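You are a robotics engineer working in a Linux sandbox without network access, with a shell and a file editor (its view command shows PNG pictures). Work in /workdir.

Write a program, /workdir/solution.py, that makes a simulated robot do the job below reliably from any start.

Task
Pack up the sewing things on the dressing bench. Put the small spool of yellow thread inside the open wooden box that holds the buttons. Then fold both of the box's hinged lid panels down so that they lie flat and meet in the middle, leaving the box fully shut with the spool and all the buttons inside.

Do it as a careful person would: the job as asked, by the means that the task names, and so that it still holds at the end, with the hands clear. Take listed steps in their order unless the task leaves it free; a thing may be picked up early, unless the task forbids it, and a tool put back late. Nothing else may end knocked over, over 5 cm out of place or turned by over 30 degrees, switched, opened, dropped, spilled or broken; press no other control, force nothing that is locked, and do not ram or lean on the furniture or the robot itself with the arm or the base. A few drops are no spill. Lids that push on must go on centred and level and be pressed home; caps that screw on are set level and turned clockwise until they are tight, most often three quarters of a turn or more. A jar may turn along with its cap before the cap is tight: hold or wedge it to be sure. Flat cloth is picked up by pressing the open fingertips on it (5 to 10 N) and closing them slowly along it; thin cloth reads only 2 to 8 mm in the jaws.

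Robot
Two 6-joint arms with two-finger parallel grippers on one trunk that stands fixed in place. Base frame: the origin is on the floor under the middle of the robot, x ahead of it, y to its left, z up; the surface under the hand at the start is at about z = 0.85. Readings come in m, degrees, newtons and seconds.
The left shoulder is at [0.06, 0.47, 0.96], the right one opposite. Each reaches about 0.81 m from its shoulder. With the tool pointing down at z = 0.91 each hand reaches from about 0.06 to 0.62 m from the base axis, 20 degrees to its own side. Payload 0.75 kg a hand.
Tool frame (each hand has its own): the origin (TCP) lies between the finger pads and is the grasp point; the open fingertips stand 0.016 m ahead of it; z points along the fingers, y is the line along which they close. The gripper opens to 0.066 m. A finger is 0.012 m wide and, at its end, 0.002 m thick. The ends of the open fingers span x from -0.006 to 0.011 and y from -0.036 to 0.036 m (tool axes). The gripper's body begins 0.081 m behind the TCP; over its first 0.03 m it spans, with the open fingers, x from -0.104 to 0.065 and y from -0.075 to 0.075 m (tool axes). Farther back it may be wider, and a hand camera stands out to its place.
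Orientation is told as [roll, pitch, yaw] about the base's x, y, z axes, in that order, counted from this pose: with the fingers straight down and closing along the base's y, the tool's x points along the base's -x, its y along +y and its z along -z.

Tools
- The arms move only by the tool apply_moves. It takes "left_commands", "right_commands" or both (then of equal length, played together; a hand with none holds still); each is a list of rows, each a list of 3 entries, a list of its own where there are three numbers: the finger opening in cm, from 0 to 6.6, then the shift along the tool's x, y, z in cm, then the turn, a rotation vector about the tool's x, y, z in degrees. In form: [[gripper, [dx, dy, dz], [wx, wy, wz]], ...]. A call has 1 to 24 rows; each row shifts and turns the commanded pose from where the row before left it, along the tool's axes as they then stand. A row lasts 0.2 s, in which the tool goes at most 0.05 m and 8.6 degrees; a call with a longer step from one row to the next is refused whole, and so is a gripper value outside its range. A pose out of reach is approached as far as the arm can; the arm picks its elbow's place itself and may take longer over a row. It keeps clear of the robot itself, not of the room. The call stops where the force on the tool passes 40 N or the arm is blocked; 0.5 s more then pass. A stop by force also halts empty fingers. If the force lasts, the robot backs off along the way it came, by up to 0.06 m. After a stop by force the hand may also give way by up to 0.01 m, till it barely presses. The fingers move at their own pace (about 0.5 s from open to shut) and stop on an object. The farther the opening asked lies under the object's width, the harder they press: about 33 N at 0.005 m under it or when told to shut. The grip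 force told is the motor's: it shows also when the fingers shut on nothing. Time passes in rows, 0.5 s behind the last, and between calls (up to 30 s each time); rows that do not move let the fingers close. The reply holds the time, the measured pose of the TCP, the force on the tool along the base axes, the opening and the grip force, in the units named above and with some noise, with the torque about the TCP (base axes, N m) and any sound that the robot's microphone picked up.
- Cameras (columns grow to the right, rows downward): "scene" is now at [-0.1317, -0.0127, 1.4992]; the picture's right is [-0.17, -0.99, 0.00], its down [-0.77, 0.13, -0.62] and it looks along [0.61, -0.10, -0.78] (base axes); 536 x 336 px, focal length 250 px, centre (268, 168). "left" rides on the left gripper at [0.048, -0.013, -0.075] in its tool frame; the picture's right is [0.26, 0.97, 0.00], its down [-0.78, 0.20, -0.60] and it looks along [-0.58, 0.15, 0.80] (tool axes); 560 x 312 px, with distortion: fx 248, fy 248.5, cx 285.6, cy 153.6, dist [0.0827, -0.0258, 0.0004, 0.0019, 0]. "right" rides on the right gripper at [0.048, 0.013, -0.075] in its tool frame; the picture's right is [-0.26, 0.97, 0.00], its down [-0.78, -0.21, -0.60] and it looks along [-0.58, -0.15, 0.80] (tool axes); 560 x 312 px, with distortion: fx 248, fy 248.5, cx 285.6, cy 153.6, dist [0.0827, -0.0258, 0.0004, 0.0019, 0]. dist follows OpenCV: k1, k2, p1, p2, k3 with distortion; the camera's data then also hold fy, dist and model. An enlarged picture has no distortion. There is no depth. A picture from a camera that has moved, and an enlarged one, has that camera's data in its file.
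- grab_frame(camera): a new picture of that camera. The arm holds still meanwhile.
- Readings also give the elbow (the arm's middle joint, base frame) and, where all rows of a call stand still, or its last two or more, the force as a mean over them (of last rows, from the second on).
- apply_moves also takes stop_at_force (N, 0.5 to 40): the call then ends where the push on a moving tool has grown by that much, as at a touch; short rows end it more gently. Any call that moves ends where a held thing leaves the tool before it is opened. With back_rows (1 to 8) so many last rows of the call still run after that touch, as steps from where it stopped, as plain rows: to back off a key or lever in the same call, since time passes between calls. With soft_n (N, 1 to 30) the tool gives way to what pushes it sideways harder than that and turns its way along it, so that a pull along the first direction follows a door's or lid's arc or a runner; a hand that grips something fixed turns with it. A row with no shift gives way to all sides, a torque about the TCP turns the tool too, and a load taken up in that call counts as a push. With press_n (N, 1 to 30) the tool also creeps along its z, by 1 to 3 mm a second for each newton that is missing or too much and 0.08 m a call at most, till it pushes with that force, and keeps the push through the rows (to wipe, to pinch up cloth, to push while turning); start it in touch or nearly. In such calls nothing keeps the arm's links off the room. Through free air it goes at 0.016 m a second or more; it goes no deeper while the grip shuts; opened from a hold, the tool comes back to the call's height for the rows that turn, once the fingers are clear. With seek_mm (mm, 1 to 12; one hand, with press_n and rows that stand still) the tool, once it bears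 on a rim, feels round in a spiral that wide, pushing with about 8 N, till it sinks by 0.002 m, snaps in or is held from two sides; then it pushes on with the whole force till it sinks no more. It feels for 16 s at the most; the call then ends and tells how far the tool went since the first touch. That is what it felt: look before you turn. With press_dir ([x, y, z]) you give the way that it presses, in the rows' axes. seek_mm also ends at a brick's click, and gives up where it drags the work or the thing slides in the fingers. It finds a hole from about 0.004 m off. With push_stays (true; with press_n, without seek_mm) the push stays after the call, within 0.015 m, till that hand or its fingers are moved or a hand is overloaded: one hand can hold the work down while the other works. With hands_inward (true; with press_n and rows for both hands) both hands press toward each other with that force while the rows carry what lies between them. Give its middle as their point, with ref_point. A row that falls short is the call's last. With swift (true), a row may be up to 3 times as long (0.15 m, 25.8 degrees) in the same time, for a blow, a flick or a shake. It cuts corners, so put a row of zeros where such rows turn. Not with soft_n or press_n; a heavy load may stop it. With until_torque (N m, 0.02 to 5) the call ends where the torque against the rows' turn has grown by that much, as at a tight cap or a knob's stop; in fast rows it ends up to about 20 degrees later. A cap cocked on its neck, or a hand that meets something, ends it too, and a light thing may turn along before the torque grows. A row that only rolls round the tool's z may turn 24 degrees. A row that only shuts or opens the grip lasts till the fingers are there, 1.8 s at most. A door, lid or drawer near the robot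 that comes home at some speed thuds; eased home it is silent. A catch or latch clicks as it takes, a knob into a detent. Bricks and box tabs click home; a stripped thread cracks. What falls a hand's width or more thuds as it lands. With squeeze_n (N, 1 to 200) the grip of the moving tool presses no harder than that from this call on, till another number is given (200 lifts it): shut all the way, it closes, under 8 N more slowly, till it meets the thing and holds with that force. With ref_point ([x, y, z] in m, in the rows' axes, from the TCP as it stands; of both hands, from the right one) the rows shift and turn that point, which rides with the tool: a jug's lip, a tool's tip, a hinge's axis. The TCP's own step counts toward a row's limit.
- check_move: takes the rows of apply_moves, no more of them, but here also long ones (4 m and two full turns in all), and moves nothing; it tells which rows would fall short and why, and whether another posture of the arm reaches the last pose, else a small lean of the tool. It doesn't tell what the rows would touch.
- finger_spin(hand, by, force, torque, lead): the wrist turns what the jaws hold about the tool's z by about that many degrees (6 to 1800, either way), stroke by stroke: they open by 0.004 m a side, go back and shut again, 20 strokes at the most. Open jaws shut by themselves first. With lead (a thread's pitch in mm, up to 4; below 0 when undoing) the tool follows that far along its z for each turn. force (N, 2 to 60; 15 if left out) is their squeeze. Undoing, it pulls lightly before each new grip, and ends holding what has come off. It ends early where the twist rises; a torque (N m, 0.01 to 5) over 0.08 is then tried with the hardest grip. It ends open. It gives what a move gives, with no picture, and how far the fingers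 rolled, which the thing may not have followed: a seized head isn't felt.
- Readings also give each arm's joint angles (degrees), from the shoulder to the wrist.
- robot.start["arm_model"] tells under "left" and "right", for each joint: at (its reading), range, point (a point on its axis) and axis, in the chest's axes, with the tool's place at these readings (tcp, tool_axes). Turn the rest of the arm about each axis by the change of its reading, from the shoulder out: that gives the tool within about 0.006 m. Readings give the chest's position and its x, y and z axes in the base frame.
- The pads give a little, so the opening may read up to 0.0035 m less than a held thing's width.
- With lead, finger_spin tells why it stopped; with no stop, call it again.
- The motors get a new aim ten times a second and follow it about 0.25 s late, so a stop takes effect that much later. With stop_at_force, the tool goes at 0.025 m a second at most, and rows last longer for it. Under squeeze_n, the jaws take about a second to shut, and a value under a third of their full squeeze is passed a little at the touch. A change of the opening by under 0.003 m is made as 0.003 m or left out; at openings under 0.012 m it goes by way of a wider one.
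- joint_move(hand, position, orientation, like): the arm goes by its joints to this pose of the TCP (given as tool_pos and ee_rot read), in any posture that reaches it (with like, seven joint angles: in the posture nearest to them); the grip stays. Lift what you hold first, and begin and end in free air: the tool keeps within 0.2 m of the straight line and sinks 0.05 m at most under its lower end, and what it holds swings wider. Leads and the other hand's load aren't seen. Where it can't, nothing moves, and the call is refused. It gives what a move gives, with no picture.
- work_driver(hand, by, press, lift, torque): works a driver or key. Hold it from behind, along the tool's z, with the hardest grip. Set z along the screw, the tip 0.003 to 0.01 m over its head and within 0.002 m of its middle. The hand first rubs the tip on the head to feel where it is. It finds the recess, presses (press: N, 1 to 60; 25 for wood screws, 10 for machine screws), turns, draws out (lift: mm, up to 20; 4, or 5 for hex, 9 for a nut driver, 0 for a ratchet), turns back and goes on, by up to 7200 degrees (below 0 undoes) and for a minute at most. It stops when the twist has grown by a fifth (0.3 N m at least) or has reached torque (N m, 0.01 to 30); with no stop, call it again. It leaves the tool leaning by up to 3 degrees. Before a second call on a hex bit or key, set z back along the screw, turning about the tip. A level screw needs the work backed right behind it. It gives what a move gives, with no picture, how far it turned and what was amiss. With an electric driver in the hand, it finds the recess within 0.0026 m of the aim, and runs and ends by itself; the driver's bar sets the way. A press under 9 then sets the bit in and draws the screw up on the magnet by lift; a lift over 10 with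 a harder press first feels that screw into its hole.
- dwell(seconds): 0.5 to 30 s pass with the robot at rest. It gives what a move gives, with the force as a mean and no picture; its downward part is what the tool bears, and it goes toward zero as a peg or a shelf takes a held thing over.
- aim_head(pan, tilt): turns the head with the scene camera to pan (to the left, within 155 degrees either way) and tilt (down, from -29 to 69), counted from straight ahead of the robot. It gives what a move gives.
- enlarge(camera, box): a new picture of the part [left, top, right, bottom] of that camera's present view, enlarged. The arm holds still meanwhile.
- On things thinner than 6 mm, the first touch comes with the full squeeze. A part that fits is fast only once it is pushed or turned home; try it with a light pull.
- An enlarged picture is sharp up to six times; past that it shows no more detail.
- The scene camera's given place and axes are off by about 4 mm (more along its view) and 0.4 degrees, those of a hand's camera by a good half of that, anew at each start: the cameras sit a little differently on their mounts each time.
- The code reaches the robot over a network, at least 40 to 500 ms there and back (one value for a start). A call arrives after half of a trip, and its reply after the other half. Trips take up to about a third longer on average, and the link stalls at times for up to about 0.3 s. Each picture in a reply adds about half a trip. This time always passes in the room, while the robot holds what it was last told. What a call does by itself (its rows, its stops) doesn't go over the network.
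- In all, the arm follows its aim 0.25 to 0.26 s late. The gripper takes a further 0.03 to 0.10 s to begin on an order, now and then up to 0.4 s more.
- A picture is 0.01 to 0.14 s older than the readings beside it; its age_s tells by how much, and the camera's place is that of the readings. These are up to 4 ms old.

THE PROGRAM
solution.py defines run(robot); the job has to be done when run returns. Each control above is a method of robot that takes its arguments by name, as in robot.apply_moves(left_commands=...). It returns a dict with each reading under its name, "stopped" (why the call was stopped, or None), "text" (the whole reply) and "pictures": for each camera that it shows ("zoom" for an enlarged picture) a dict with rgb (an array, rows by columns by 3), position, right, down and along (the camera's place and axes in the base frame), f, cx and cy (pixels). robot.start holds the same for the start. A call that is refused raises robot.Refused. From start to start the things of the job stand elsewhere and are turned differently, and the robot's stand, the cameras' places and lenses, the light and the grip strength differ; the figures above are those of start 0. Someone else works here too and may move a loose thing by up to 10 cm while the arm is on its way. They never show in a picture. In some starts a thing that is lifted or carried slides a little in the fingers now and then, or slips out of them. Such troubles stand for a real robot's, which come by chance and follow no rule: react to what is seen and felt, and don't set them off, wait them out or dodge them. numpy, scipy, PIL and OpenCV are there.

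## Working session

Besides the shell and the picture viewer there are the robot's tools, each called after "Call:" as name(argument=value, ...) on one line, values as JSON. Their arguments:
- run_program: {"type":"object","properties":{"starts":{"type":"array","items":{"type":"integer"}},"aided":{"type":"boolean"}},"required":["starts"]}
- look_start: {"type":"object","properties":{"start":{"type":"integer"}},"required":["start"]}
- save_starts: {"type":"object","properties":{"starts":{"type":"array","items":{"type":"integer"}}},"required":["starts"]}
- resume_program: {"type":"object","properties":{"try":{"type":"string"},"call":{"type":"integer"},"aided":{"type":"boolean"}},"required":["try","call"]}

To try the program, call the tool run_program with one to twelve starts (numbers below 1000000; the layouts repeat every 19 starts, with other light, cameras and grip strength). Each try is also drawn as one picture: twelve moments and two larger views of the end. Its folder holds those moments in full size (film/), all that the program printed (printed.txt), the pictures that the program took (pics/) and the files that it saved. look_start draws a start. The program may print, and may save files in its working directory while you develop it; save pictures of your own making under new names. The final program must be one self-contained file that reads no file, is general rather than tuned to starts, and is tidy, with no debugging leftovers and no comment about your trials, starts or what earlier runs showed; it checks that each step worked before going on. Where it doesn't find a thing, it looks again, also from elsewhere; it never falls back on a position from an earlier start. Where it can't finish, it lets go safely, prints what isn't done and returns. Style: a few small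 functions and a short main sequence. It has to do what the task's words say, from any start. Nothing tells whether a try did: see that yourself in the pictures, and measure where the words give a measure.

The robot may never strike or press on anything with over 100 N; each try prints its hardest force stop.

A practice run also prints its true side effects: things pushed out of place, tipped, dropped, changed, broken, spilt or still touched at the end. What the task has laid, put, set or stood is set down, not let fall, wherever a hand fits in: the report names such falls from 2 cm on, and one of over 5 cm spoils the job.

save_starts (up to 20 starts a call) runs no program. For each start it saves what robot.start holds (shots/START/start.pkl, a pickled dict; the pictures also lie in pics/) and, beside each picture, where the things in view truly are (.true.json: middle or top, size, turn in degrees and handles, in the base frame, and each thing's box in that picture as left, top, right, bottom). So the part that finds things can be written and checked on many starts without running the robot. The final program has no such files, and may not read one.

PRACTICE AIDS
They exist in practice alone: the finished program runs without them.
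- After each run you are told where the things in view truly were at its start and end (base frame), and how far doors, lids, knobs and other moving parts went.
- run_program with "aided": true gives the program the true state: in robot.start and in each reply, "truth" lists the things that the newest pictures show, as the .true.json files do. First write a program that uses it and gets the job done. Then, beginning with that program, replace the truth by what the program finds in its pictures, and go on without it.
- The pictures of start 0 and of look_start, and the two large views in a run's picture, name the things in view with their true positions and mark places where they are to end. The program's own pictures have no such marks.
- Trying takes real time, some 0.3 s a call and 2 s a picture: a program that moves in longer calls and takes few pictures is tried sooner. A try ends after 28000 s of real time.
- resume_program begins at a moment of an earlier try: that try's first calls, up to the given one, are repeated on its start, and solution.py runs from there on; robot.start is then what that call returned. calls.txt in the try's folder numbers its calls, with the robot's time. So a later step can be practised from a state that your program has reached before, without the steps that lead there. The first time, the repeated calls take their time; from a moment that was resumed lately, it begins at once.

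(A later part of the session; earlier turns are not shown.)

Call:
run_program(starts=[2090,2091,2092,2093,2094,2095,2096,2097,2098,2099], aided=false)

```text
start 2090: the program ran to its end; ended at 136 s after 81 calls; force stops 0; side effects: none; picture: runs/019_start2090/film.png
truly, at the start (base frame, m): thread spool middle [0.481, -0.364, 0.872], turned 120.0 degrees; button box middle [0.36, -0.033, 0.885], turned 83.0 degrees; button box left lid middle [0.341, -0.176, 0.984], turned to 100.0 degrees (shut 0.0, open 100.0); button box right lid middle [0.379, 0.11, 0.984], turned to 100.0 degrees (shut 0.0, open 100.0); coat button middle [0.342, 0.06, 0.858], turned -97.0 degrees; coat button middle [0.347, 0.023, 0.858], turned -97.0 degrees; coat button middle [0.333, -0.011, 0.858], turned -97.0 degrees; coat button middle [0.329, -0.12, 0.858], turned -97.0 degrees; coat button middle [0.391, 0.054, 0.858], turned -97.0 degrees; coat button middle [0.397, 0.017, 0.858], turned -97.0 degrees; coat button middle [0.338, -0.048, 0.858], turned -97.0 degrees; coat button middle [0.378, -0.126, 0.858], turned -97.0 degrees; coat button middle [0.382, -0.018, 0.858], turned -97.0 degrees; coat button middle [0.323, -0.083, 0.858], turned -97.0 degrees; coat button middle [0.373, -0.089, 0.858], turned -97.0 degrees; coat button middle [0.387, -0.055, 0.858], turned -97.0 degrees
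truly, at the end (base frame, m): button box middle [0.36, -0.033, 0.885], turned 83.0 degrees; button box left lid middle [0.352, -0.097, 0.924], turned to -0.0 degrees (shut 0.0, open 100.0); button box right lid middle [0.368, 0.031, 0.924], turned to -0.0 degrees (shut 0.0, open 100.0); make-up mirror glass middle [0.595, -0.65, 1.035], turned to 0.0 degrees (shut 0.0, open 40.0); gel brush middle [0.545, -0.448, 0.855], turned -90.0 degrees; cleaning tablet middle [0.54, 0.409, 0.853], turned -180.0 degrees; small heated roller middle [0.575, 0.5, 0.88], turned 180.0 degrees; cleaning tablet middle [0.548, 0.377, 0.853], turned -180.0 degrees; cleaning tablet middle [0.54, 0.345, 0.853], turned -180.0 degrees; small heated roller middle [0.595, 0.445, 0.88], turned 180.0 degrees; press-on nail middle [0.57, -0.347, 0.867], turned -90.0 degrees; press-on nail middle [0.57, -0.331, 0.867], turned -90.0 degrees; press-on nail middle [0.57, -0.315, 0.867], turned -90.0 degrees; press-on nail stand middle [0.57, -0.315, 0.858], turned -90.0 degrees; press-on nail middle [0.57, -0.299, 0.867], turned -90.0 degrees; press-on nail middle [0.57, -0.283, 0.867], turned -90.0 degrees
truly, parts that move: button box left lid turns from 0 (shut) to 100 (open) degrees: 100 at the start, -0 to 100 on the way, -0 at the end; button box right lid turns from 0 (shut) to 100 (open) degrees: 100 at the start, -0 to 100 on the way, -0 at the end; make-up mirror glass turns from 0 (shut) to 40 (open) degrees: 0 at the start, 0 to 0 on the way, 0 at the end; teeth drawer slides from 0 (shut) to 380 (open) mm: 0 at the start, 0 to 0 on the way, 0 at the end
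Done: the spool is in the box and both lids are shut.

start 2091: the program ran to its end; ended at 129 s after 83 calls; force stops 0; side effects: none; picture: runs/019_start2091/film.png
truly, at the start (base frame, m): thread spool middle [0.292, -0.172, 0.872], turned -114.0 degrees; button box middle [0.309, 0.059, 0.885], turned 101.0 degrees; button box left lid middle [0.338, -0.083, 0.984], turned to 100.0 degrees (shut 0.0, open 100.0); button box right lid middle [0.281, 0.201, 0.984], turned to 100.0 degrees (shut 0.0, open 100.0); coat button middle [0.307, -0.033, 0.858], turned -79.0 degrees; coat button middle [0.262, 0.141, 0.858], turned -79.0 degrees; coat button middle [0.279, 0.108, 0.858], turned -79.0 degrees; coat button middle [0.311, 0.151, 0.858], turned -79.0 degrees; coat button middle [0.29, 0.0, 0.858], turned -79.0 degrees; coat button middle [0.276, 0.071, 0.858], turned -79.0 degrees; coat button middle [0.328, 0.118, 0.858], turned -79.0 degrees; coat button middle [0.325, 0.08, 0.858], turned -79.0 degrees; coat button middle [0.356, -0.023, 0.858], turned -79.0 degrees; coat button middle [0.339, 0.01, 0.858], turned -79.0 degrees; coat button middle [0.293, 0.037, 0.858], turned -79.0 degrees; coat button middle [0.342, 0.047, 0.858], turned -79.0 degrees
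truly, at the end (base frame, m): button box middle [0.309, 0.059, 0.885], turned 101.0 degrees; button box left lid middle [0.322, -0.005, 0.924], turned to -0.0 degrees (shut 0.0, open 100.0); button box right lid middle [0.296, 0.122, 0.924], turned to -0.0 degrees (shut 0.0, open 100.0); make-up mirror glass middle [0.545, -0.6, 1.035], turned to 0.0 degrees (shut 0.0, open 40.0); cleaning tablet middle [0.49, 0.459, 0.853], turned 180.0 degrees; cleaning tablet middle [0.498, 0.427, 0.853], turned 180.0 degrees; cleaning tablet middle [0.49, 0.395, 0.853], turned 180.0 degrees; gel brush middle [0.495, -0.398, 0.855], turned -90.0 degrees; small heated roller middle [0.525, 0.55, 0.88], turned 180.0 degrees; small heated roller middle [0.545, 0.495, 0.88], turned 180.0 degrees; lit make-up mirror middle [0.545, -0.6, 0.943], turned -100.0 degrees; soaking beaker middle [0.555, 0.325, 0.893], turned 180.0 degrees; nail gel pot lid middle [0.565, -0.465, 0.854], turned 180.0 degrees; press-on nail middle [0.52, -0.297, 0.867], turned -90.0 degrees; press-on nail middle [0.52, -0.281, 0.867], turned -90.0 degrees; mouth guard middle [0.568, 0.418, 0.855], turned -120.0 degrees
truly, parts that move: button box left lid turns from 0 (shut) to 100 (open) degrees: 100 at the start, -0 to 100 on the way, -0 at the end; button box right lid turns from 0 (shut) to 100 (open) degrees: 100 at the start, -0 to 100 on the way, -0 at the end; make-up mirror glass turns from 0 (shut) to 40 (open) degrees: 0 at the start, 0 to 0 on the way, 0 at the end; teeth drawer slides from 0 (shut) to 380 (open) mm: 0 at the start, 0 to 0 on the way, 0 at the end
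Done: the spool is in the box and both lids are shut.

start 2092: the program ran to its end; ended at 148 s after 94 calls; force stops 0; side effects: none; picture: runs/019_start2092/film.png
truly, at the start (base frame, m): thread spool middle [0.256, -0.277, 0.872], turned -106.0 degrees; button box middle [0.376, -0.059, 0.885], turned 95.0 degrees; button box left lid middle [0.388, -0.203, 0.984], turned to 100.0 degrees (shut 0.0, open 100.0); button box right lid middle [0.364, 0.085, 0.984], turned to 100.0 degrees (shut 0.0, open 100.0); coat button middle [0.339, 0.028, 0.858], turned -85.0 degrees; coat button middle [0.352, -0.007, 0.858], turned -85.0 degrees; coat button middle [0.388, 0.032, 0.858], turned -85.0 degrees; coat button middle [0.345, -0.044, 0.858], turned -85.0 degrees; coat button middle [0.364, -0.151, 0.858], turned -85.0 degrees; coat button middle [0.401, -0.003, 0.858], turned -85.0 degrees; coat button middle [0.413, -0.146, 0.858], turned -85.0 degrees; press-on nail middle [0.52, -0.281, 0.867], turned -90.0 degrees; press-on nail middle [0.52, -0.297, 0.867], turned -90.0 degrees; press-on nail middle [0.52, -0.265, 0.867], turned -90.0 degrees; press-on nail middle [0.52, -0.249, 0.867], turned -90.0 degrees; coat button middle [0.351, -0.115, 0.858], turned -85.0 degrees
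truly, at the end (base frame, m): thread spool middle [0.375, -0.056, 0.878], turned 179.0 degrees; button box middle [0.376, -0.059, 0.885], turned 95.0 degrees; button box left lid middle [0.381, -0.124, 0.924], turned to -0.0 degrees (shut 0.0, open 100.0); button box right lid middle [0.371, 0.006, 0.924], turned to -0.0 degrees (shut 0.0, open 100.0); make-up mirror glass middle [0.545, -0.6, 1.035], turned to 0.0 degrees (shut 0.0, open 40.0); gel brush middle [0.495, -0.398, 0.855], turned -90.0 degrees; small heated roller middle [0.525, 0.55, 0.88], turned 180.0 degrees; small heated roller middle [0.545, 0.495, 0.88], turned 180.0 degrees; lit make-up mirror middle [0.545, -0.6, 0.943], turned -100.0 degrees; nail gel pot lid middle [0.565, -0.465, 0.854], turned 180.0 degrees; press-on nail middle [0.52, -0.297, 0.867], turned -90.0 degrees; press-on nail middle [0.52, -0.281, 0.867], turned -90.0 degrees; nail gel pot middle [0.575, -0.405, 0.86], turned -90.0 degrees; soaking beaker middle [0.555, 0.325, 0.893], turned 180.0 degrees; press-on nail middle [0.52, -0.265, 0.867], turned -90.0 degrees; mouth guard middle [0.568, 0.418, 0.855], turned -120.0 degrees
truly, parts that move: button box left lid turns from 0 (shut) to 100 (open) degrees: 100 at the start, -0 to 100 on the way, -0 at the end; button box right lid turns from 0 (shut) to 100 (open) degrees: 100 at the start, -0 to 100 on the way, -0 at the end; make-up mirror glass turns from 0 (shut) to 40 (open) degrees: 0 at the start, 0 to 0 on the way, 0 at the end; teeth drawer slides from 0 (shut) to 380 (open) mm: 0 at the start, 0 to 0 on the way, 0 at the end
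Done: the spool is in the box and both lids are shut.

start 2093: the program ran to its end; ended at 171 s after 114 calls; force stops 0; side effects: none; picture: runs/019_start2093/film.png
truly, at the start (base frame, m): thread spool middle [0.409, -0.287, 0.872], turned 140.0 degrees; button box middle [0.411, 0.175, 0.885], turned 162.0 degrees; button box left lid middle [0.548, 0.13, 0.984], turned to 100.0 degrees (shut 0.0, open 100.0); button box right lid middle [0.274, 0.22, 0.984], turned to 100.0 degrees (shut 0.0, open 100.0); coat button middle [0.316, 0.174, 0.858], turned -18.0 degrees; coat button middle [0.332, 0.222, 0.858], turned -18.0 degrees; coat button middle [0.353, 0.173, 0.858], turned -18.0 degrees; coat button middle [0.369, 0.22, 0.858], turned -18.0 degrees; coat button middle [0.385, 0.152, 0.858], turned -18.0 degrees; coat button middle [0.4, 0.2, 0.858], turned -18.0 degrees; coat button middle [0.422, 0.15, 0.858], turned -18.0 degrees; coat button middle [0.437, 0.198, 0.858], turned -18.0 degrees; coat button middle [0.453, 0.13, 0.858], turned -18.0 degrees; coat button middle [0.469, 0.177, 0.858], turned -18.0 degrees; coat button middle [0.49, 0.128, 0.858], turned -18.0 degrees; coat button middle [0.506, 0.176, 0.858], turned -18.0 degrees
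truly, at the end (base frame, m): thread spool middle [0.414, 0.171, 0.88], turned 123.0 degrees; button box middle [0.411, 0.175, 0.885], turned 162.0 degrees; button box left lid middle [0.473, 0.155, 0.924], turned to -0.0 degrees (shut 0.0, open 100.0); button box right lid middle [0.35, 0.195, 0.924], turned to -0.0 degrees (shut 0.0, open 100.0); coat button middle [0.369, 0.22, 0.858], turned -18.0 degrees; make-up mirror glass middle [0.645, -0.55, 1.035], turned to 0.0 degrees (shut 0.0, open 40.0); coat button middle [0.4, 0.199, 0.858], turned -18.0 degrees; cleaning tablet middle [0.59, 0.445, 0.853], turned -180.0 degrees; cleaning tablet middle [0.59, 0.509, 0.853], turned -180.0 degrees; coat button middle [0.438, 0.198, 0.858], turned -18.0 degrees; cleaning tablet middle [0.598, 0.477, 0.853], turned -180.0 degrees; coat button middle [0.385, 0.152, 0.858], turned -18.0 degrees; make-up mirror button middle [0.61, -0.544, 0.869], slid to -0.0 (shut 0.0, open 0.003); small heated roller middle [0.625, 0.6, 0.88], turned 180.0 degrees; coat button middle [0.469, 0.177, 0.858], turned -18.0 degrees
truly, parts that move: button box left lid turns from 0 (shut) to 100 (open) degrees: 100 at the start, -0 to 100 on the way, -0 at the end; button box right lid turns from 0 (shut) to 100 (open) degrees: 100 at the start, -0 to 100 on the way, -0 at the end; make-up mirror glass turns from 0 (shut) to 40 (open) degrees: 0 at the start, 0 to 0 on the way, 0 at the end; make-up mirror button slides from 0 (shut) to 3 (open) mm: -0 at the start, -0 to -0 on the way, -0 at the end; teeth drawer slides from 0 (shut) to 380 (open) mm: 0 at the start, 0 to 0 on the way, 0 at the end; make-up drawer slides from 0 (shut) to 380 (open) mm: 0 at the start, 0 to 0 on the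 way, 0 at the end; ultrasonic cleaner start button slides from 0 (shut) to 3 (open) mm: -0 at the start, -0 to -0 on the way, -0 at the end
Done: the spool is in the box and both lids are shut.

start 2094: the program ran to its end; ended at 147 s after 89 calls; force stops 0; side effects: none; picture: runs/019_start2094/film.png
truly, at the start (base frame, m): thread spool middle [0.303, -0.313, 0.872], turned 106.0 degrees; button box middle [0.304, -0.098, 0.885], turned 98.0 degrees; button box left lid middle [0.323, -0.241, 0.984], turned to 100.0 degrees (shut 0.0, open 100.0); button box right lid middle [0.285, 0.045, 0.984], turned to 100.0 degrees (shut 0.0, open 100.0); make-up mirror glass middle [0.545, -0.65, 1.035], turned to 0.0 degrees (shut 0.0, open 40.0); gel brush middle [0.495, -0.448, 0.855], turned -90.0 degrees; nail gel pot lid middle [0.565, -0.515, 0.854], turned -180.0 degrees; nail gel pot middle [0.575, -0.455, 0.86], turned -90.0 degrees; press-on nail stand middle [0.52, -0.315, 0.858], turned -90.0 degrees; press-on nail middle [0.52, -0.299, 0.867], turned -90.0 degrees; toothbrush head middle [0.692, -0.555, 1.029], turned -90.0 degrees; press-on nail middle [0.52, -0.283, 0.867], turned -90.0 degrees; small heated roller middle [0.525, 0.5, 0.88], turned 180.0 degrees; cleaning tablet middle [0.49, 0.409, 0.853], turned -180.0 degrees; lit make-up mirror middle [0.545, -0.65, 0.943], turned -100.0 degrees; small heated roller middle [0.545, 0.445, 0.88], turned 180.0 degrees
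truly, at the end (base frame, m): button box middle [0.304, -0.098, 0.885], turned 97.0 degrees; button box left lid middle [0.313, -0.162, 0.924], turned to -0.0 degrees (shut 0.0, open 100.0); button box right lid middle [0.296, -0.034, 0.924], turned to -0.0 degrees (shut 0.0, open 100.0); make-up mirror glass middle [0.545, -0.65, 1.035], turned to 0.0 degrees (shut 0.0, open 40.0); small heated roller middle [0.525, 0.5, 0.88], turned 180.0 degrees; cleaning tablet middle [0.49, 0.409, 0.853], turned -180.0 degrees; gel brush middle [0.495, -0.448, 0.855], turned -90.0 degrees; small heated roller middle [0.545, 0.445, 0.88], turned 180.0 degrees; cleaning tablet middle [0.498, 0.377, 0.853], turned -180.0 degrees; cleaning tablet middle [0.49, 0.345, 0.853], turned -180.0 degrees; press-on nail middle [0.52, -0.347, 0.867], turned -90.0 degrees; press-on nail middle [0.52, -0.331, 0.867], turned -90.0 degrees; press-on nail middle [0.52, -0.315, 0.867], turned -90.0 degrees; press-on nail stand middle [0.52, -0.315, 0.858], turned -90.0 degrees; press-on nail middle [0.52, -0.299, 0.867], turned -90.0 degrees; nail gel pot lid middle [0.565, -0.515, 0.854], turned -180.0 degrees
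truly, parts that move: button box left lid turns from 0 (shut) to 100 (open) degrees: 100 at the start, -0 to 100 on the way, -0 at the end; button box right lid turns from 0 (shut) to 100 (open) degrees: 100 at the start, -0 to 100 on the way, -0 at the end; make-up mirror glass turns from 0 (shut) to 40 (open) degrees: 0 at the start, 0 to 0 on the way, 0 at the end; electric toothbrush button slides from 0 (shut) to 2 (open) mm: -0 at the start, -0 to -0 on the way, -0 at the end; teeth drawer slides from 0 (shut) to 380 (open) mm: 0 at the start, 0 to 0 on the way, 0 at the end
Done: the spool is in the box and both lids are shut.

start 2095: the program ran to its end; ended at 129 s after 75 calls; force stops 0; side effects: none; picture: runs/019_start2095/film.png
truly, at the start (base frame, m): thread spool middle [0.369, -0.445, 0.872], turned -22.0 degrees; button box middle [0.3, 0.006, 0.885], turned -42.0 degrees; button box left lid middle [0.193, 0.103, 0.984], turned to 100.0 degrees (shut 0.0, open 100.0); button box right lid middle [0.407, -0.092, 0.984], turned to 100.0 degrees (shut 0.0, open 100.0); coat button middle [0.28, 0.064, 0.858], turned 138.0 degrees; coat button middle [0.3, 0.033, 0.858], turned 138.0 degrees; coat button middle [0.247, 0.081, 0.858], turned 138.0 degrees; coat button middle [0.266, -0.004, 0.858], turned 138.0 degrees; coat button middle [0.334, 0.016, 0.858], turned 138.0 degrees; coat button middle [0.3, -0.021, 0.858], turned 138.0 degrees; coat button middle [0.32, -0.053, 0.858], turned 138.0 degrees; coat button middle [0.353, -0.016, 0.858], turned 138.0 degrees; coat button middle [0.353, -0.07, 0.858], turned 138.0 degrees; coat button middle [0.387, -0.033, 0.858], turned 138.0 degrees; brooch middle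 [0.513, 0.058, 0.858], turned 180.0 degrees; bangle middle [0.535, 0.128, 0.86], turned 180.0 degrees
truly, at the end (base frame, m): button box middle [0.3, 0.006, 0.885], turned -42.0 degrees; button box left lid middle [0.252, 0.05, 0.924], turned to -0.0 degrees (shut 0.0, open 100.0); button box right lid middle [0.348, -0.038, 0.924], turned to -0.0 degrees (shut 0.0, open 100.0); gel brush middle [0.495, -0.498, 0.855], turned -90.0 degrees; small heated roller middle [0.525, 0.45, 0.88], turned 180.0 degrees; make-up mirror glass middle [0.545, -0.7, 1.035], turned to 0.0 degrees (shut 0.0, open 40.0); cleaning tablet middle [0.49, 0.359, 0.853], turned 180.0 degrees; press-on nail middle [0.52, -0.397, 0.867], turned -90.0 degrees; press-on nail middle [0.52, -0.381, 0.867], turned -90.0 degrees; small heated roller middle [0.545, 0.395, 0.88], turned 180.0 degrees; press-on nail middle [0.52, -0.365, 0.867], turned -90.0 degrees; press-on nail middle [0.52, -0.349, 0.867], turned -90.0 degrees; cleaning tablet middle [0.498, 0.327, 0.853], turned 180.0 degrees; press-on nail stand middle [0.52, -0.365, 0.858], turned -90.0 degrees; press-on nail middle [0.52, -0.333, 0.867], turned -90.0 degrees; cleaning tablet middle [0.49, 0.295, 0.853], turned 180.0 degrees
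truly, parts that move: button box left lid turns from 0 (shut) to 100 (open) degrees: 100 at the start, -0 to 100 on the way, -0 at the end; button box right lid turns from 0 (shut) to 100 (open) degrees: 100 at the start, -0 to 100 on the way, -0 at the end; make-up mirror glass turns from 0 (shut) to 40 (open) degrees: 0 at the start, 0 to 0 on the way, 0 at the end; straightener jaw turns from 0 (shut) to 11 (open) degrees: 11 at the start, 11 to 11 on the way, 11 at the end; teeth drawer slides from 0 (shut) to 380 (open) mm: 0 at the start, 0 to 0 on the way, 0 at the end
Done: the spool is in the box and both lids are shut.

start 2096: the program ran to its end; ended at 148 s after 90 calls; force stops 0; side effects: none; picture: runs/019_start2096/film.png
truly, at the start (base frame, m): thread spool middle [0.342, -0.251, 0.872], turned -26.0 degrees; button box middle [0.385, -0.081, 0.885], turned 93.0 degrees; button box left lid middle [0.392, -0.225, 0.984], turned to 100.0 degrees (shut 0.0, open 100.0); button box right lid middle [0.378, 0.063, 0.984], turned to 100.0 degrees (shut 0.0, open 100.0); coat button middle [0.351, 0.008, 0.858], turned -87.0 degrees; coat button middle [0.369, -0.172, 0.858], turned -87.0 degrees; coat button middle [0.357, -0.136, 0.858], turned -87.0 degrees; coat button middle [0.363, -0.028, 0.858], turned -87.0 degrees; coat button middle [0.401, 0.01, 0.858], turned -87.0 degrees; coat button middle [0.366, -0.1, 0.858], turned -87.0 degrees; coat button middle [0.419, -0.17, 0.858], turned -87.0 degrees; coat button middle [0.407, -0.134, 0.858], turned -87.0 degrees; coat button middle [0.354, -0.064, 0.858], turned -87.0 degrees; coat button middle [0.413, -0.026, 0.858], turned -87.0 degrees; coat button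 middle [0.416, -0.098, 0.858], turned -87.0 degrees; brooch middle [0.563, 0.058, 0.858], turned 180.0 degrees
truly, at the end (base frame, m): button box middle [0.385, -0.081, 0.885], turned 93.0 degrees; button box left lid middle [0.388, -0.146, 0.924], turned to -0.0 degrees (shut 0.0, open 100.0); button box right lid middle [0.382, -0.016, 0.924], turned to -0.0 degrees (shut 0.0, open 100.0); gel brush middle [0.545, -0.498, 0.855], turned -90.0 degrees; small heated roller middle [0.575, 0.45, 0.88], turned 180.0 degrees; make-up mirror glass middle [0.595, -0.7, 1.035], turned to 0.0 degrees (shut 0.0, open 40.0); press-on nail middle [0.57, -0.397, 0.867], turned -90.0 degrees; press-on nail middle [0.57, -0.381, 0.867], turned -90.0 degrees; press-on nail middle [0.57, -0.365, 0.867], turned -90.0 degrees; cleaning tablet middle [0.54, 0.359, 0.853], turned -180.0 degrees; press-on nail middle [0.57, -0.349, 0.867], turned -90.0 degrees; press-on nail stand middle [0.57, -0.365, 0.858], turned -90.0 degrees; coat button middle [0.369, -0.172, 0.858], turned -87.0 degrees; press-on nail middle [0.57, -0.333, 0.867], turned -90.0 degrees; small heated roller middle [0.595, 0.395, 0.88], turned 180.0 degrees; cleaning tablet middle [0.548, 0.327, 0.853], turned -180.0 degrees
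truly, parts that move: button box left lid turns from 0 (shut) to 100 (open) degrees: 100 at the start, -0 to 100 on the way, -0 at the end; button box right lid turns from 0 (shut) to 100 (open) degrees: 100 at the start, -0 to 100 on the way, -0 at the end; make-up mirror glass turns from 0 (shut) to 40 (open) degrees: 0 at the start, 0 to 0 on the way, 0 at the end; teeth drawer slides from 0 (shut) to 380 (open) mm: 0 at the start, 0 to 0 on the way, 0 at the end; straightener jaw turns from 0 (shut) to 11 (open) degrees: 11 at the start, 11 to 11 on the way, 11 at the end
Done: the spool is in the box and both lids are shut.

start 2097: the program ran to its end; ended at 149 s after 78 calls; force stops 0; side effects: none; picture: runs/019_start2097/film.png
truly, at the start (base frame, m): thread spool middle [0.417, -0.288, 0.872], turned -146.0 degrees; button box middle [0.348, 0.006, 0.885], turned 68.0 degrees; button box left lid middle [0.295, -0.128, 0.984], turned to 100.0 degrees (shut 0.0, open 100.0); button box right lid middle [0.401, 0.14, 0.984], turned to 100.0 degrees (shut 0.0, open 100.0); coat button middle [0.327, 0.034, 0.858], turned -112.0 degrees; coat button middle [0.349, 0.063, 0.858], turned -112.0 degrees; coat button middle [0.353, 0.101, 0.858], turned -112.0 degrees; coat button middle [0.323, -0.003, 0.858], turned -112.0 degrees; coat button middle [0.3, -0.033, 0.858], turned -112.0 degrees; coat button middle [0.373, 0.015, 0.858], turned -112.0 degrees; coat button middle [0.396, 0.045, 0.858], turned -112.0 degrees; coat button middle [0.4, 0.082, 0.858], turned -112.0 degrees; coat button middle [0.369, -0.022, 0.858], turned -112.0 degrees; coat button middle [0.347, -0.052, 0.858], turned -112.0 degrees; coat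 button middle [0.296, -0.07, 0.858], turned -112.0 degrees; coat button middle [0.343, -0.089, 0.858], turned -112.0 degrees
truly, at the end (base frame, m): thread spool middle [0.348, 0.016, 0.878], turned -111.0 degrees; button box middle [0.348, 0.006, 0.885], turned 68.0 degrees; button box left lid middle [0.324, -0.054, 0.924], turned to -0.0 degrees (shut 0.0, open 100.0); button box right lid middle [0.372, 0.066, 0.924], turned to -0.0 degrees (shut 0.0, open 100.0); gel brush middle [0.545, -0.498, 0.855], turned -90.0 degrees; small heated roller middle [0.575, 0.45, 0.88], turned 180.0 degrees; make-up mirror glass middle [0.595, -0.7, 1.035], turned to 0.0 degrees (shut 0.0, open 40.0); press-on nail middle [0.57, -0.397, 0.867], turned -90.0 degrees; cleaning tablet middle [0.54, 0.359, 0.853], turned 180.0 degrees; press-on nail middle [0.57, -0.381, 0.867], turned -90.0 degrees; press-on nail middle [0.57, -0.365, 0.867], turned -90.0 degrees; press-on nail middle [0.57, -0.349, 0.867], turned -90.0 degrees; small heated roller middle [0.595, 0.395, 0.88], turned 180.0 degrees; press-on nail stand middle [0.57, -0.365, 0.858], turned -90.0 degrees; cleaning tablet middle [0.548, 0.327, 0.853], turned 180.0 degrees; press-on nail middle [0.57, -0.333, 0.867], turned -90.0 degrees
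truly, parts that move: button box left lid turns from 0 (shut) to 100 (open) degrees: 100 at the start, -0 to 100 on the way, -0 at the end; button box right lid turns from 0 (shut) to 100 (open) degrees: 100 at the start, -0 to 100 on the way, -0 at the end; make-up mirror glass turns from 0 (shut) to 40 (open) degrees: 0 at the start, 0 to 0 on the way, 0 at the end; straightener jaw turns from 0 (shut) to 11 (open) degrees: 11 at the start, 11 to 11 on the way, 11 at the end; teeth drawer slides from 0 (shut) to 380 (open) mm: 0 at the start, 0 to 0 on the way, 0 at the end
Done: the spool is in the box and both lids are shut.

start 2098: the program ran to its end; ended at 163 s after 114 calls; force stops 0; side effects: none; picture: runs/019_start2098/film.png
truly, at the start (base frame, m): thread spool middle [0.297, -0.17, 0.872], turned 56.0 degrees; button box middle [0.334, 0.05, 0.885], turned -114.0 degrees; button box left lid middle [0.393, 0.182, 0.984], turned to 100.0 degrees (shut 0.0, open 100.0); button box right lid middle [0.275, -0.082, 0.984], turned to 100.0 degrees (shut 0.0, open 100.0); coat button middle [0.279, -0.024, 0.858], turned 66.0 degrees; coat button middle [0.325, -0.044, 0.858], turned 66.0 degrees; coat button middle [0.314, 0.079, 0.858], turned 66.0 degrees; coat button middle [0.338, 0.107, 0.858], turned 66.0 degrees; coat button middle [0.343, 0.144, 0.858], turned 66.0 degrees; coat button middle [0.308, 0.042, 0.858], turned 66.0 degrees; coat button middle [0.33, -0.007, 0.858], turned 66.0 degrees; coat button middle [0.285, 0.013, 0.858], turned 66.0 degrees; coat button middle [0.36, 0.058, 0.858], turned 66.0 degrees; coat button middle [0.389, 0.124, 0.858], turned 66.0 degrees; coat button middle [0.383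, 0.087, 0.858], turned 66.0 degrees; coat button middle [0.354, 0.021, 0.858], turned 66.0 degrees
truly, at the end (base frame, m): button box middle [0.334, 0.05, 0.885], turned -114.0 degrees; button box left lid middle [0.36, 0.109, 0.924], turned to -0.0 degrees (shut 0.0, open 100.0); button box right lid middle [0.308, -0.009, 0.924], turned to -0.0 degrees (shut 0.0, open 100.0); make-up mirror glass middle [0.545, -0.65, 1.035], turned to 0.0 degrees (shut 0.0, open 40.0); small heated roller middle [0.525, 0.5, 0.88], turned 180.0 degrees; gel brush middle [0.495, -0.448, 0.855], turned -90.0 degrees; cleaning tablet middle [0.49, 0.409, 0.853], turned -180.0 degrees; small heated roller middle [0.545, 0.445, 0.88], turned 180.0 degrees; cleaning tablet middle [0.498, 0.377, 0.853], turned -180.0 degrees; cleaning tablet middle [0.49, 0.345, 0.853], turned -180.0 degrees; press-on nail middle [0.52, -0.347, 0.867], turned -90.0 degrees; press-on nail middle [0.52, -0.331, 0.867], turned -90.0 degrees; press-on nail middle [0.52, -0.315, 0.867], turned -90.0 degrees; press-on nail stand middle [0.52, -0.315, 0.858], turned -90.0 degrees; press-on nail middle [0.52, -0.299, 0.867], turned -90.0 degrees; nail gel pot lid middle [0.565, -0.515, 0.854], turned -180.0 degrees
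truly, parts that move: button box left lid turns from 0 (shut) to 100 (open) degrees: 100 at the start, -0 to 100 on the way, -0 at the end; button box right lid turns from 0 (shut) to 100 (open) degrees: 100 at the start, -0 to 100 on the way, -0 at the end; make-up mirror glass turns from 0 (shut) to 40 (open) degrees: 0 at the start, 0 to 0 on the way, 0 at the end; teeth drawer slides from 0 (shut) to 380 (open) mm: 0 at the start, 0 to 0 on the way, 0 at the end
Done: the spool is in the box and both lids are shut.

start 2099: the program ran to its end; ended at 157 s after 83 calls; force stops 0; side effects: none; picture: runs/019_start2099/film.png
truly, at the start (base frame, m): thread spool middle [0.376, -0.425, 0.872], turned 171.0 degrees; button box middle [0.317, -0.011, 0.885], turned 115.0 degrees; button box left lid middle [0.377, -0.143, 0.984], turned to 100.0 degrees (shut 0.0, open 100.0); button box right lid middle [0.257, 0.12, 0.984], turned to 100.0 degrees (shut 0.0, open 100.0); coat button middle [0.298, 0.079, 0.858], turned -65.0 degrees; coat button middle [0.252, 0.058, 0.858], turned -65.0 degrees; coat button middle [0.276, 0.03, 0.858], turned -65.0 degrees; coat button middle [0.322, 0.05, 0.858], turned -65.0 degrees; coat button middle [0.328, 0.014, 0.858], turned -65.0 degrees; coat button middle [0.282, -0.007, 0.858], turned -65.0 degrees; coat button middle [0.306, -0.036, 0.858], turned -65.0 degrees; coat button middle [0.352, -0.015, 0.858], turned -65.0 degrees; coat button middle [0.336, -0.101, 0.858], turned -65.0 degrees; coat button middle [0.312, -0.073, 0.858], turned -65.0 degrees; coat button middle [0.358, -0.052, 0.858], turned -65.0 degrees; coat button middle [0.382, -0.08, 0.858], turned -65.0 degrees
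truly, at the end (base frame, m): button box middle [0.317, -0.011, 0.885], turned 115.0 degrees; button box left lid middle [0.344, -0.07, 0.924], turned to -0.0 degrees (shut 0.0, open 100.0); button box right lid middle [0.29, 0.048, 0.924], turned to -0.0 degrees (shut 0.0, open 100.0); make-up mirror glass middle [0.545, -0.65, 1.035], turned to 0.0 degrees (shut 0.0, open 40.0); gel brush middle [0.495, -0.448, 0.855], turned -90.0 degrees; small heated roller middle [0.525, 0.5, 0.88], turned 180.0 degrees; cleaning tablet middle [0.49, 0.409, 0.853], turned 180.0 degrees; cleaning tablet middle [0.498, 0.377, 0.853], turned 180.0 degrees; small heated roller middle [0.545, 0.445, 0.88], turned 180.0 degrees; cleaning tablet middle [0.49, 0.345, 0.853], turned 180.0 degrees; press-on nail middle [0.52, -0.347, 0.867], turned -90.0 degrees; press-on nail middle [0.52, -0.331, 0.867], turned -90.0 degrees; press-on nail middle [0.52, -0.315, 0.867], turned -90.0 degrees; press-on nail stand middle [0.52, -0.315, 0.858], turned -90.0 degrees; press-on nail middle [0.52, -0.299, 0.867], turned -90.0 degrees; nail gel pot lid middle [0.565, -0.515, 0.854], turned 180.0 degrees
truly, parts that move: button box left lid turns from 0 (shut) to 100 (open) degrees: 100 at the start, -0 to 100 on the way, -0 at the end; button box right lid turns from 0 (shut) to 100 (open) degrees: 100 at the start, -0 to 100 on the way, -0 at the end; make-up mirror glass turns from 0 (shut) to 40 (open) degrees: 0 at the start, 0 to 0 on the way, 0 at the end; make-up mirror button slides from 0 (shut) to 3 (open) mm: -0 at the start, -0 to -0 on the way, -0 at the end; teeth drawer slides from 0 (shut) to 380 (open) mm: 0 at the start, 0 to 0 on the way, 0 at the end
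Done: the spool is in the box and both lids are shut.
```

```bash
cd /workdir; cmp solution.py final_v1.py && echo same; ls runs/019_start2090/pics; cat > sheet.py <<'E'
import sys,glob,cv2,numpy as np
rows=[]
for d in sorted(glob.glob(f'runs/{sys.argv[1]}_start*')):
    P=sorted(glob.glob(d+'/pics/*.png'));Z=[p for p in P if 'zoom' in p]
    ims=[cv2.resize(cv2.imread(p),(300,188),interpolation=cv2.INTER_AREA) for p in Z[-3:]]
    cv2.putText(ims[0],d.split('start')[1],(4,18),0,0.6,(0,255,255),2);rows.append(np.hstack(ims))
if len(rows)%2: rows.append(rows[0]*0)
cv2.imwrite('pics/sheet.png',np.vstack([np.hstack(rows[i:i+2]) for i in range(0,len(rows),2)]))
E
python3 sheet.py 019; grep -il 'thud' runs/019*/*.txt; head -5 runs/019_start2090/calls.txt | cut -c1-200
```

```text
same
000_left.json
000_left.png
000_right.json
000_right.png
000_scene.json
000_scene.png
005_scene.json
005_scene.png
006_zoom.json
006_zoom.png
007_scene.json
007_scene.png
008_zoom.json
008_zoom.png
013_right.json
013_right.png
016_right.json
016_right.png
023_scene.json
023_scene.png
038_right.json
038_right.png
042_scene.json
042_scene.png
043_zoom.json
043_zoom.png
047_scene.json
047_scene.png
071_scene.json
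071_scene.png
072_zoom.json
072_zoom.png
076_scene.json
076_scene.png
100_scene.json
100_scene.png
101_zoom.json
101_zoom.png
1 3.4 s apply_moves
2 6.0 s apply_moves
3 7.3 s aim_head
4 7.5 s grab_frame
5 7.9 s enlarge
```

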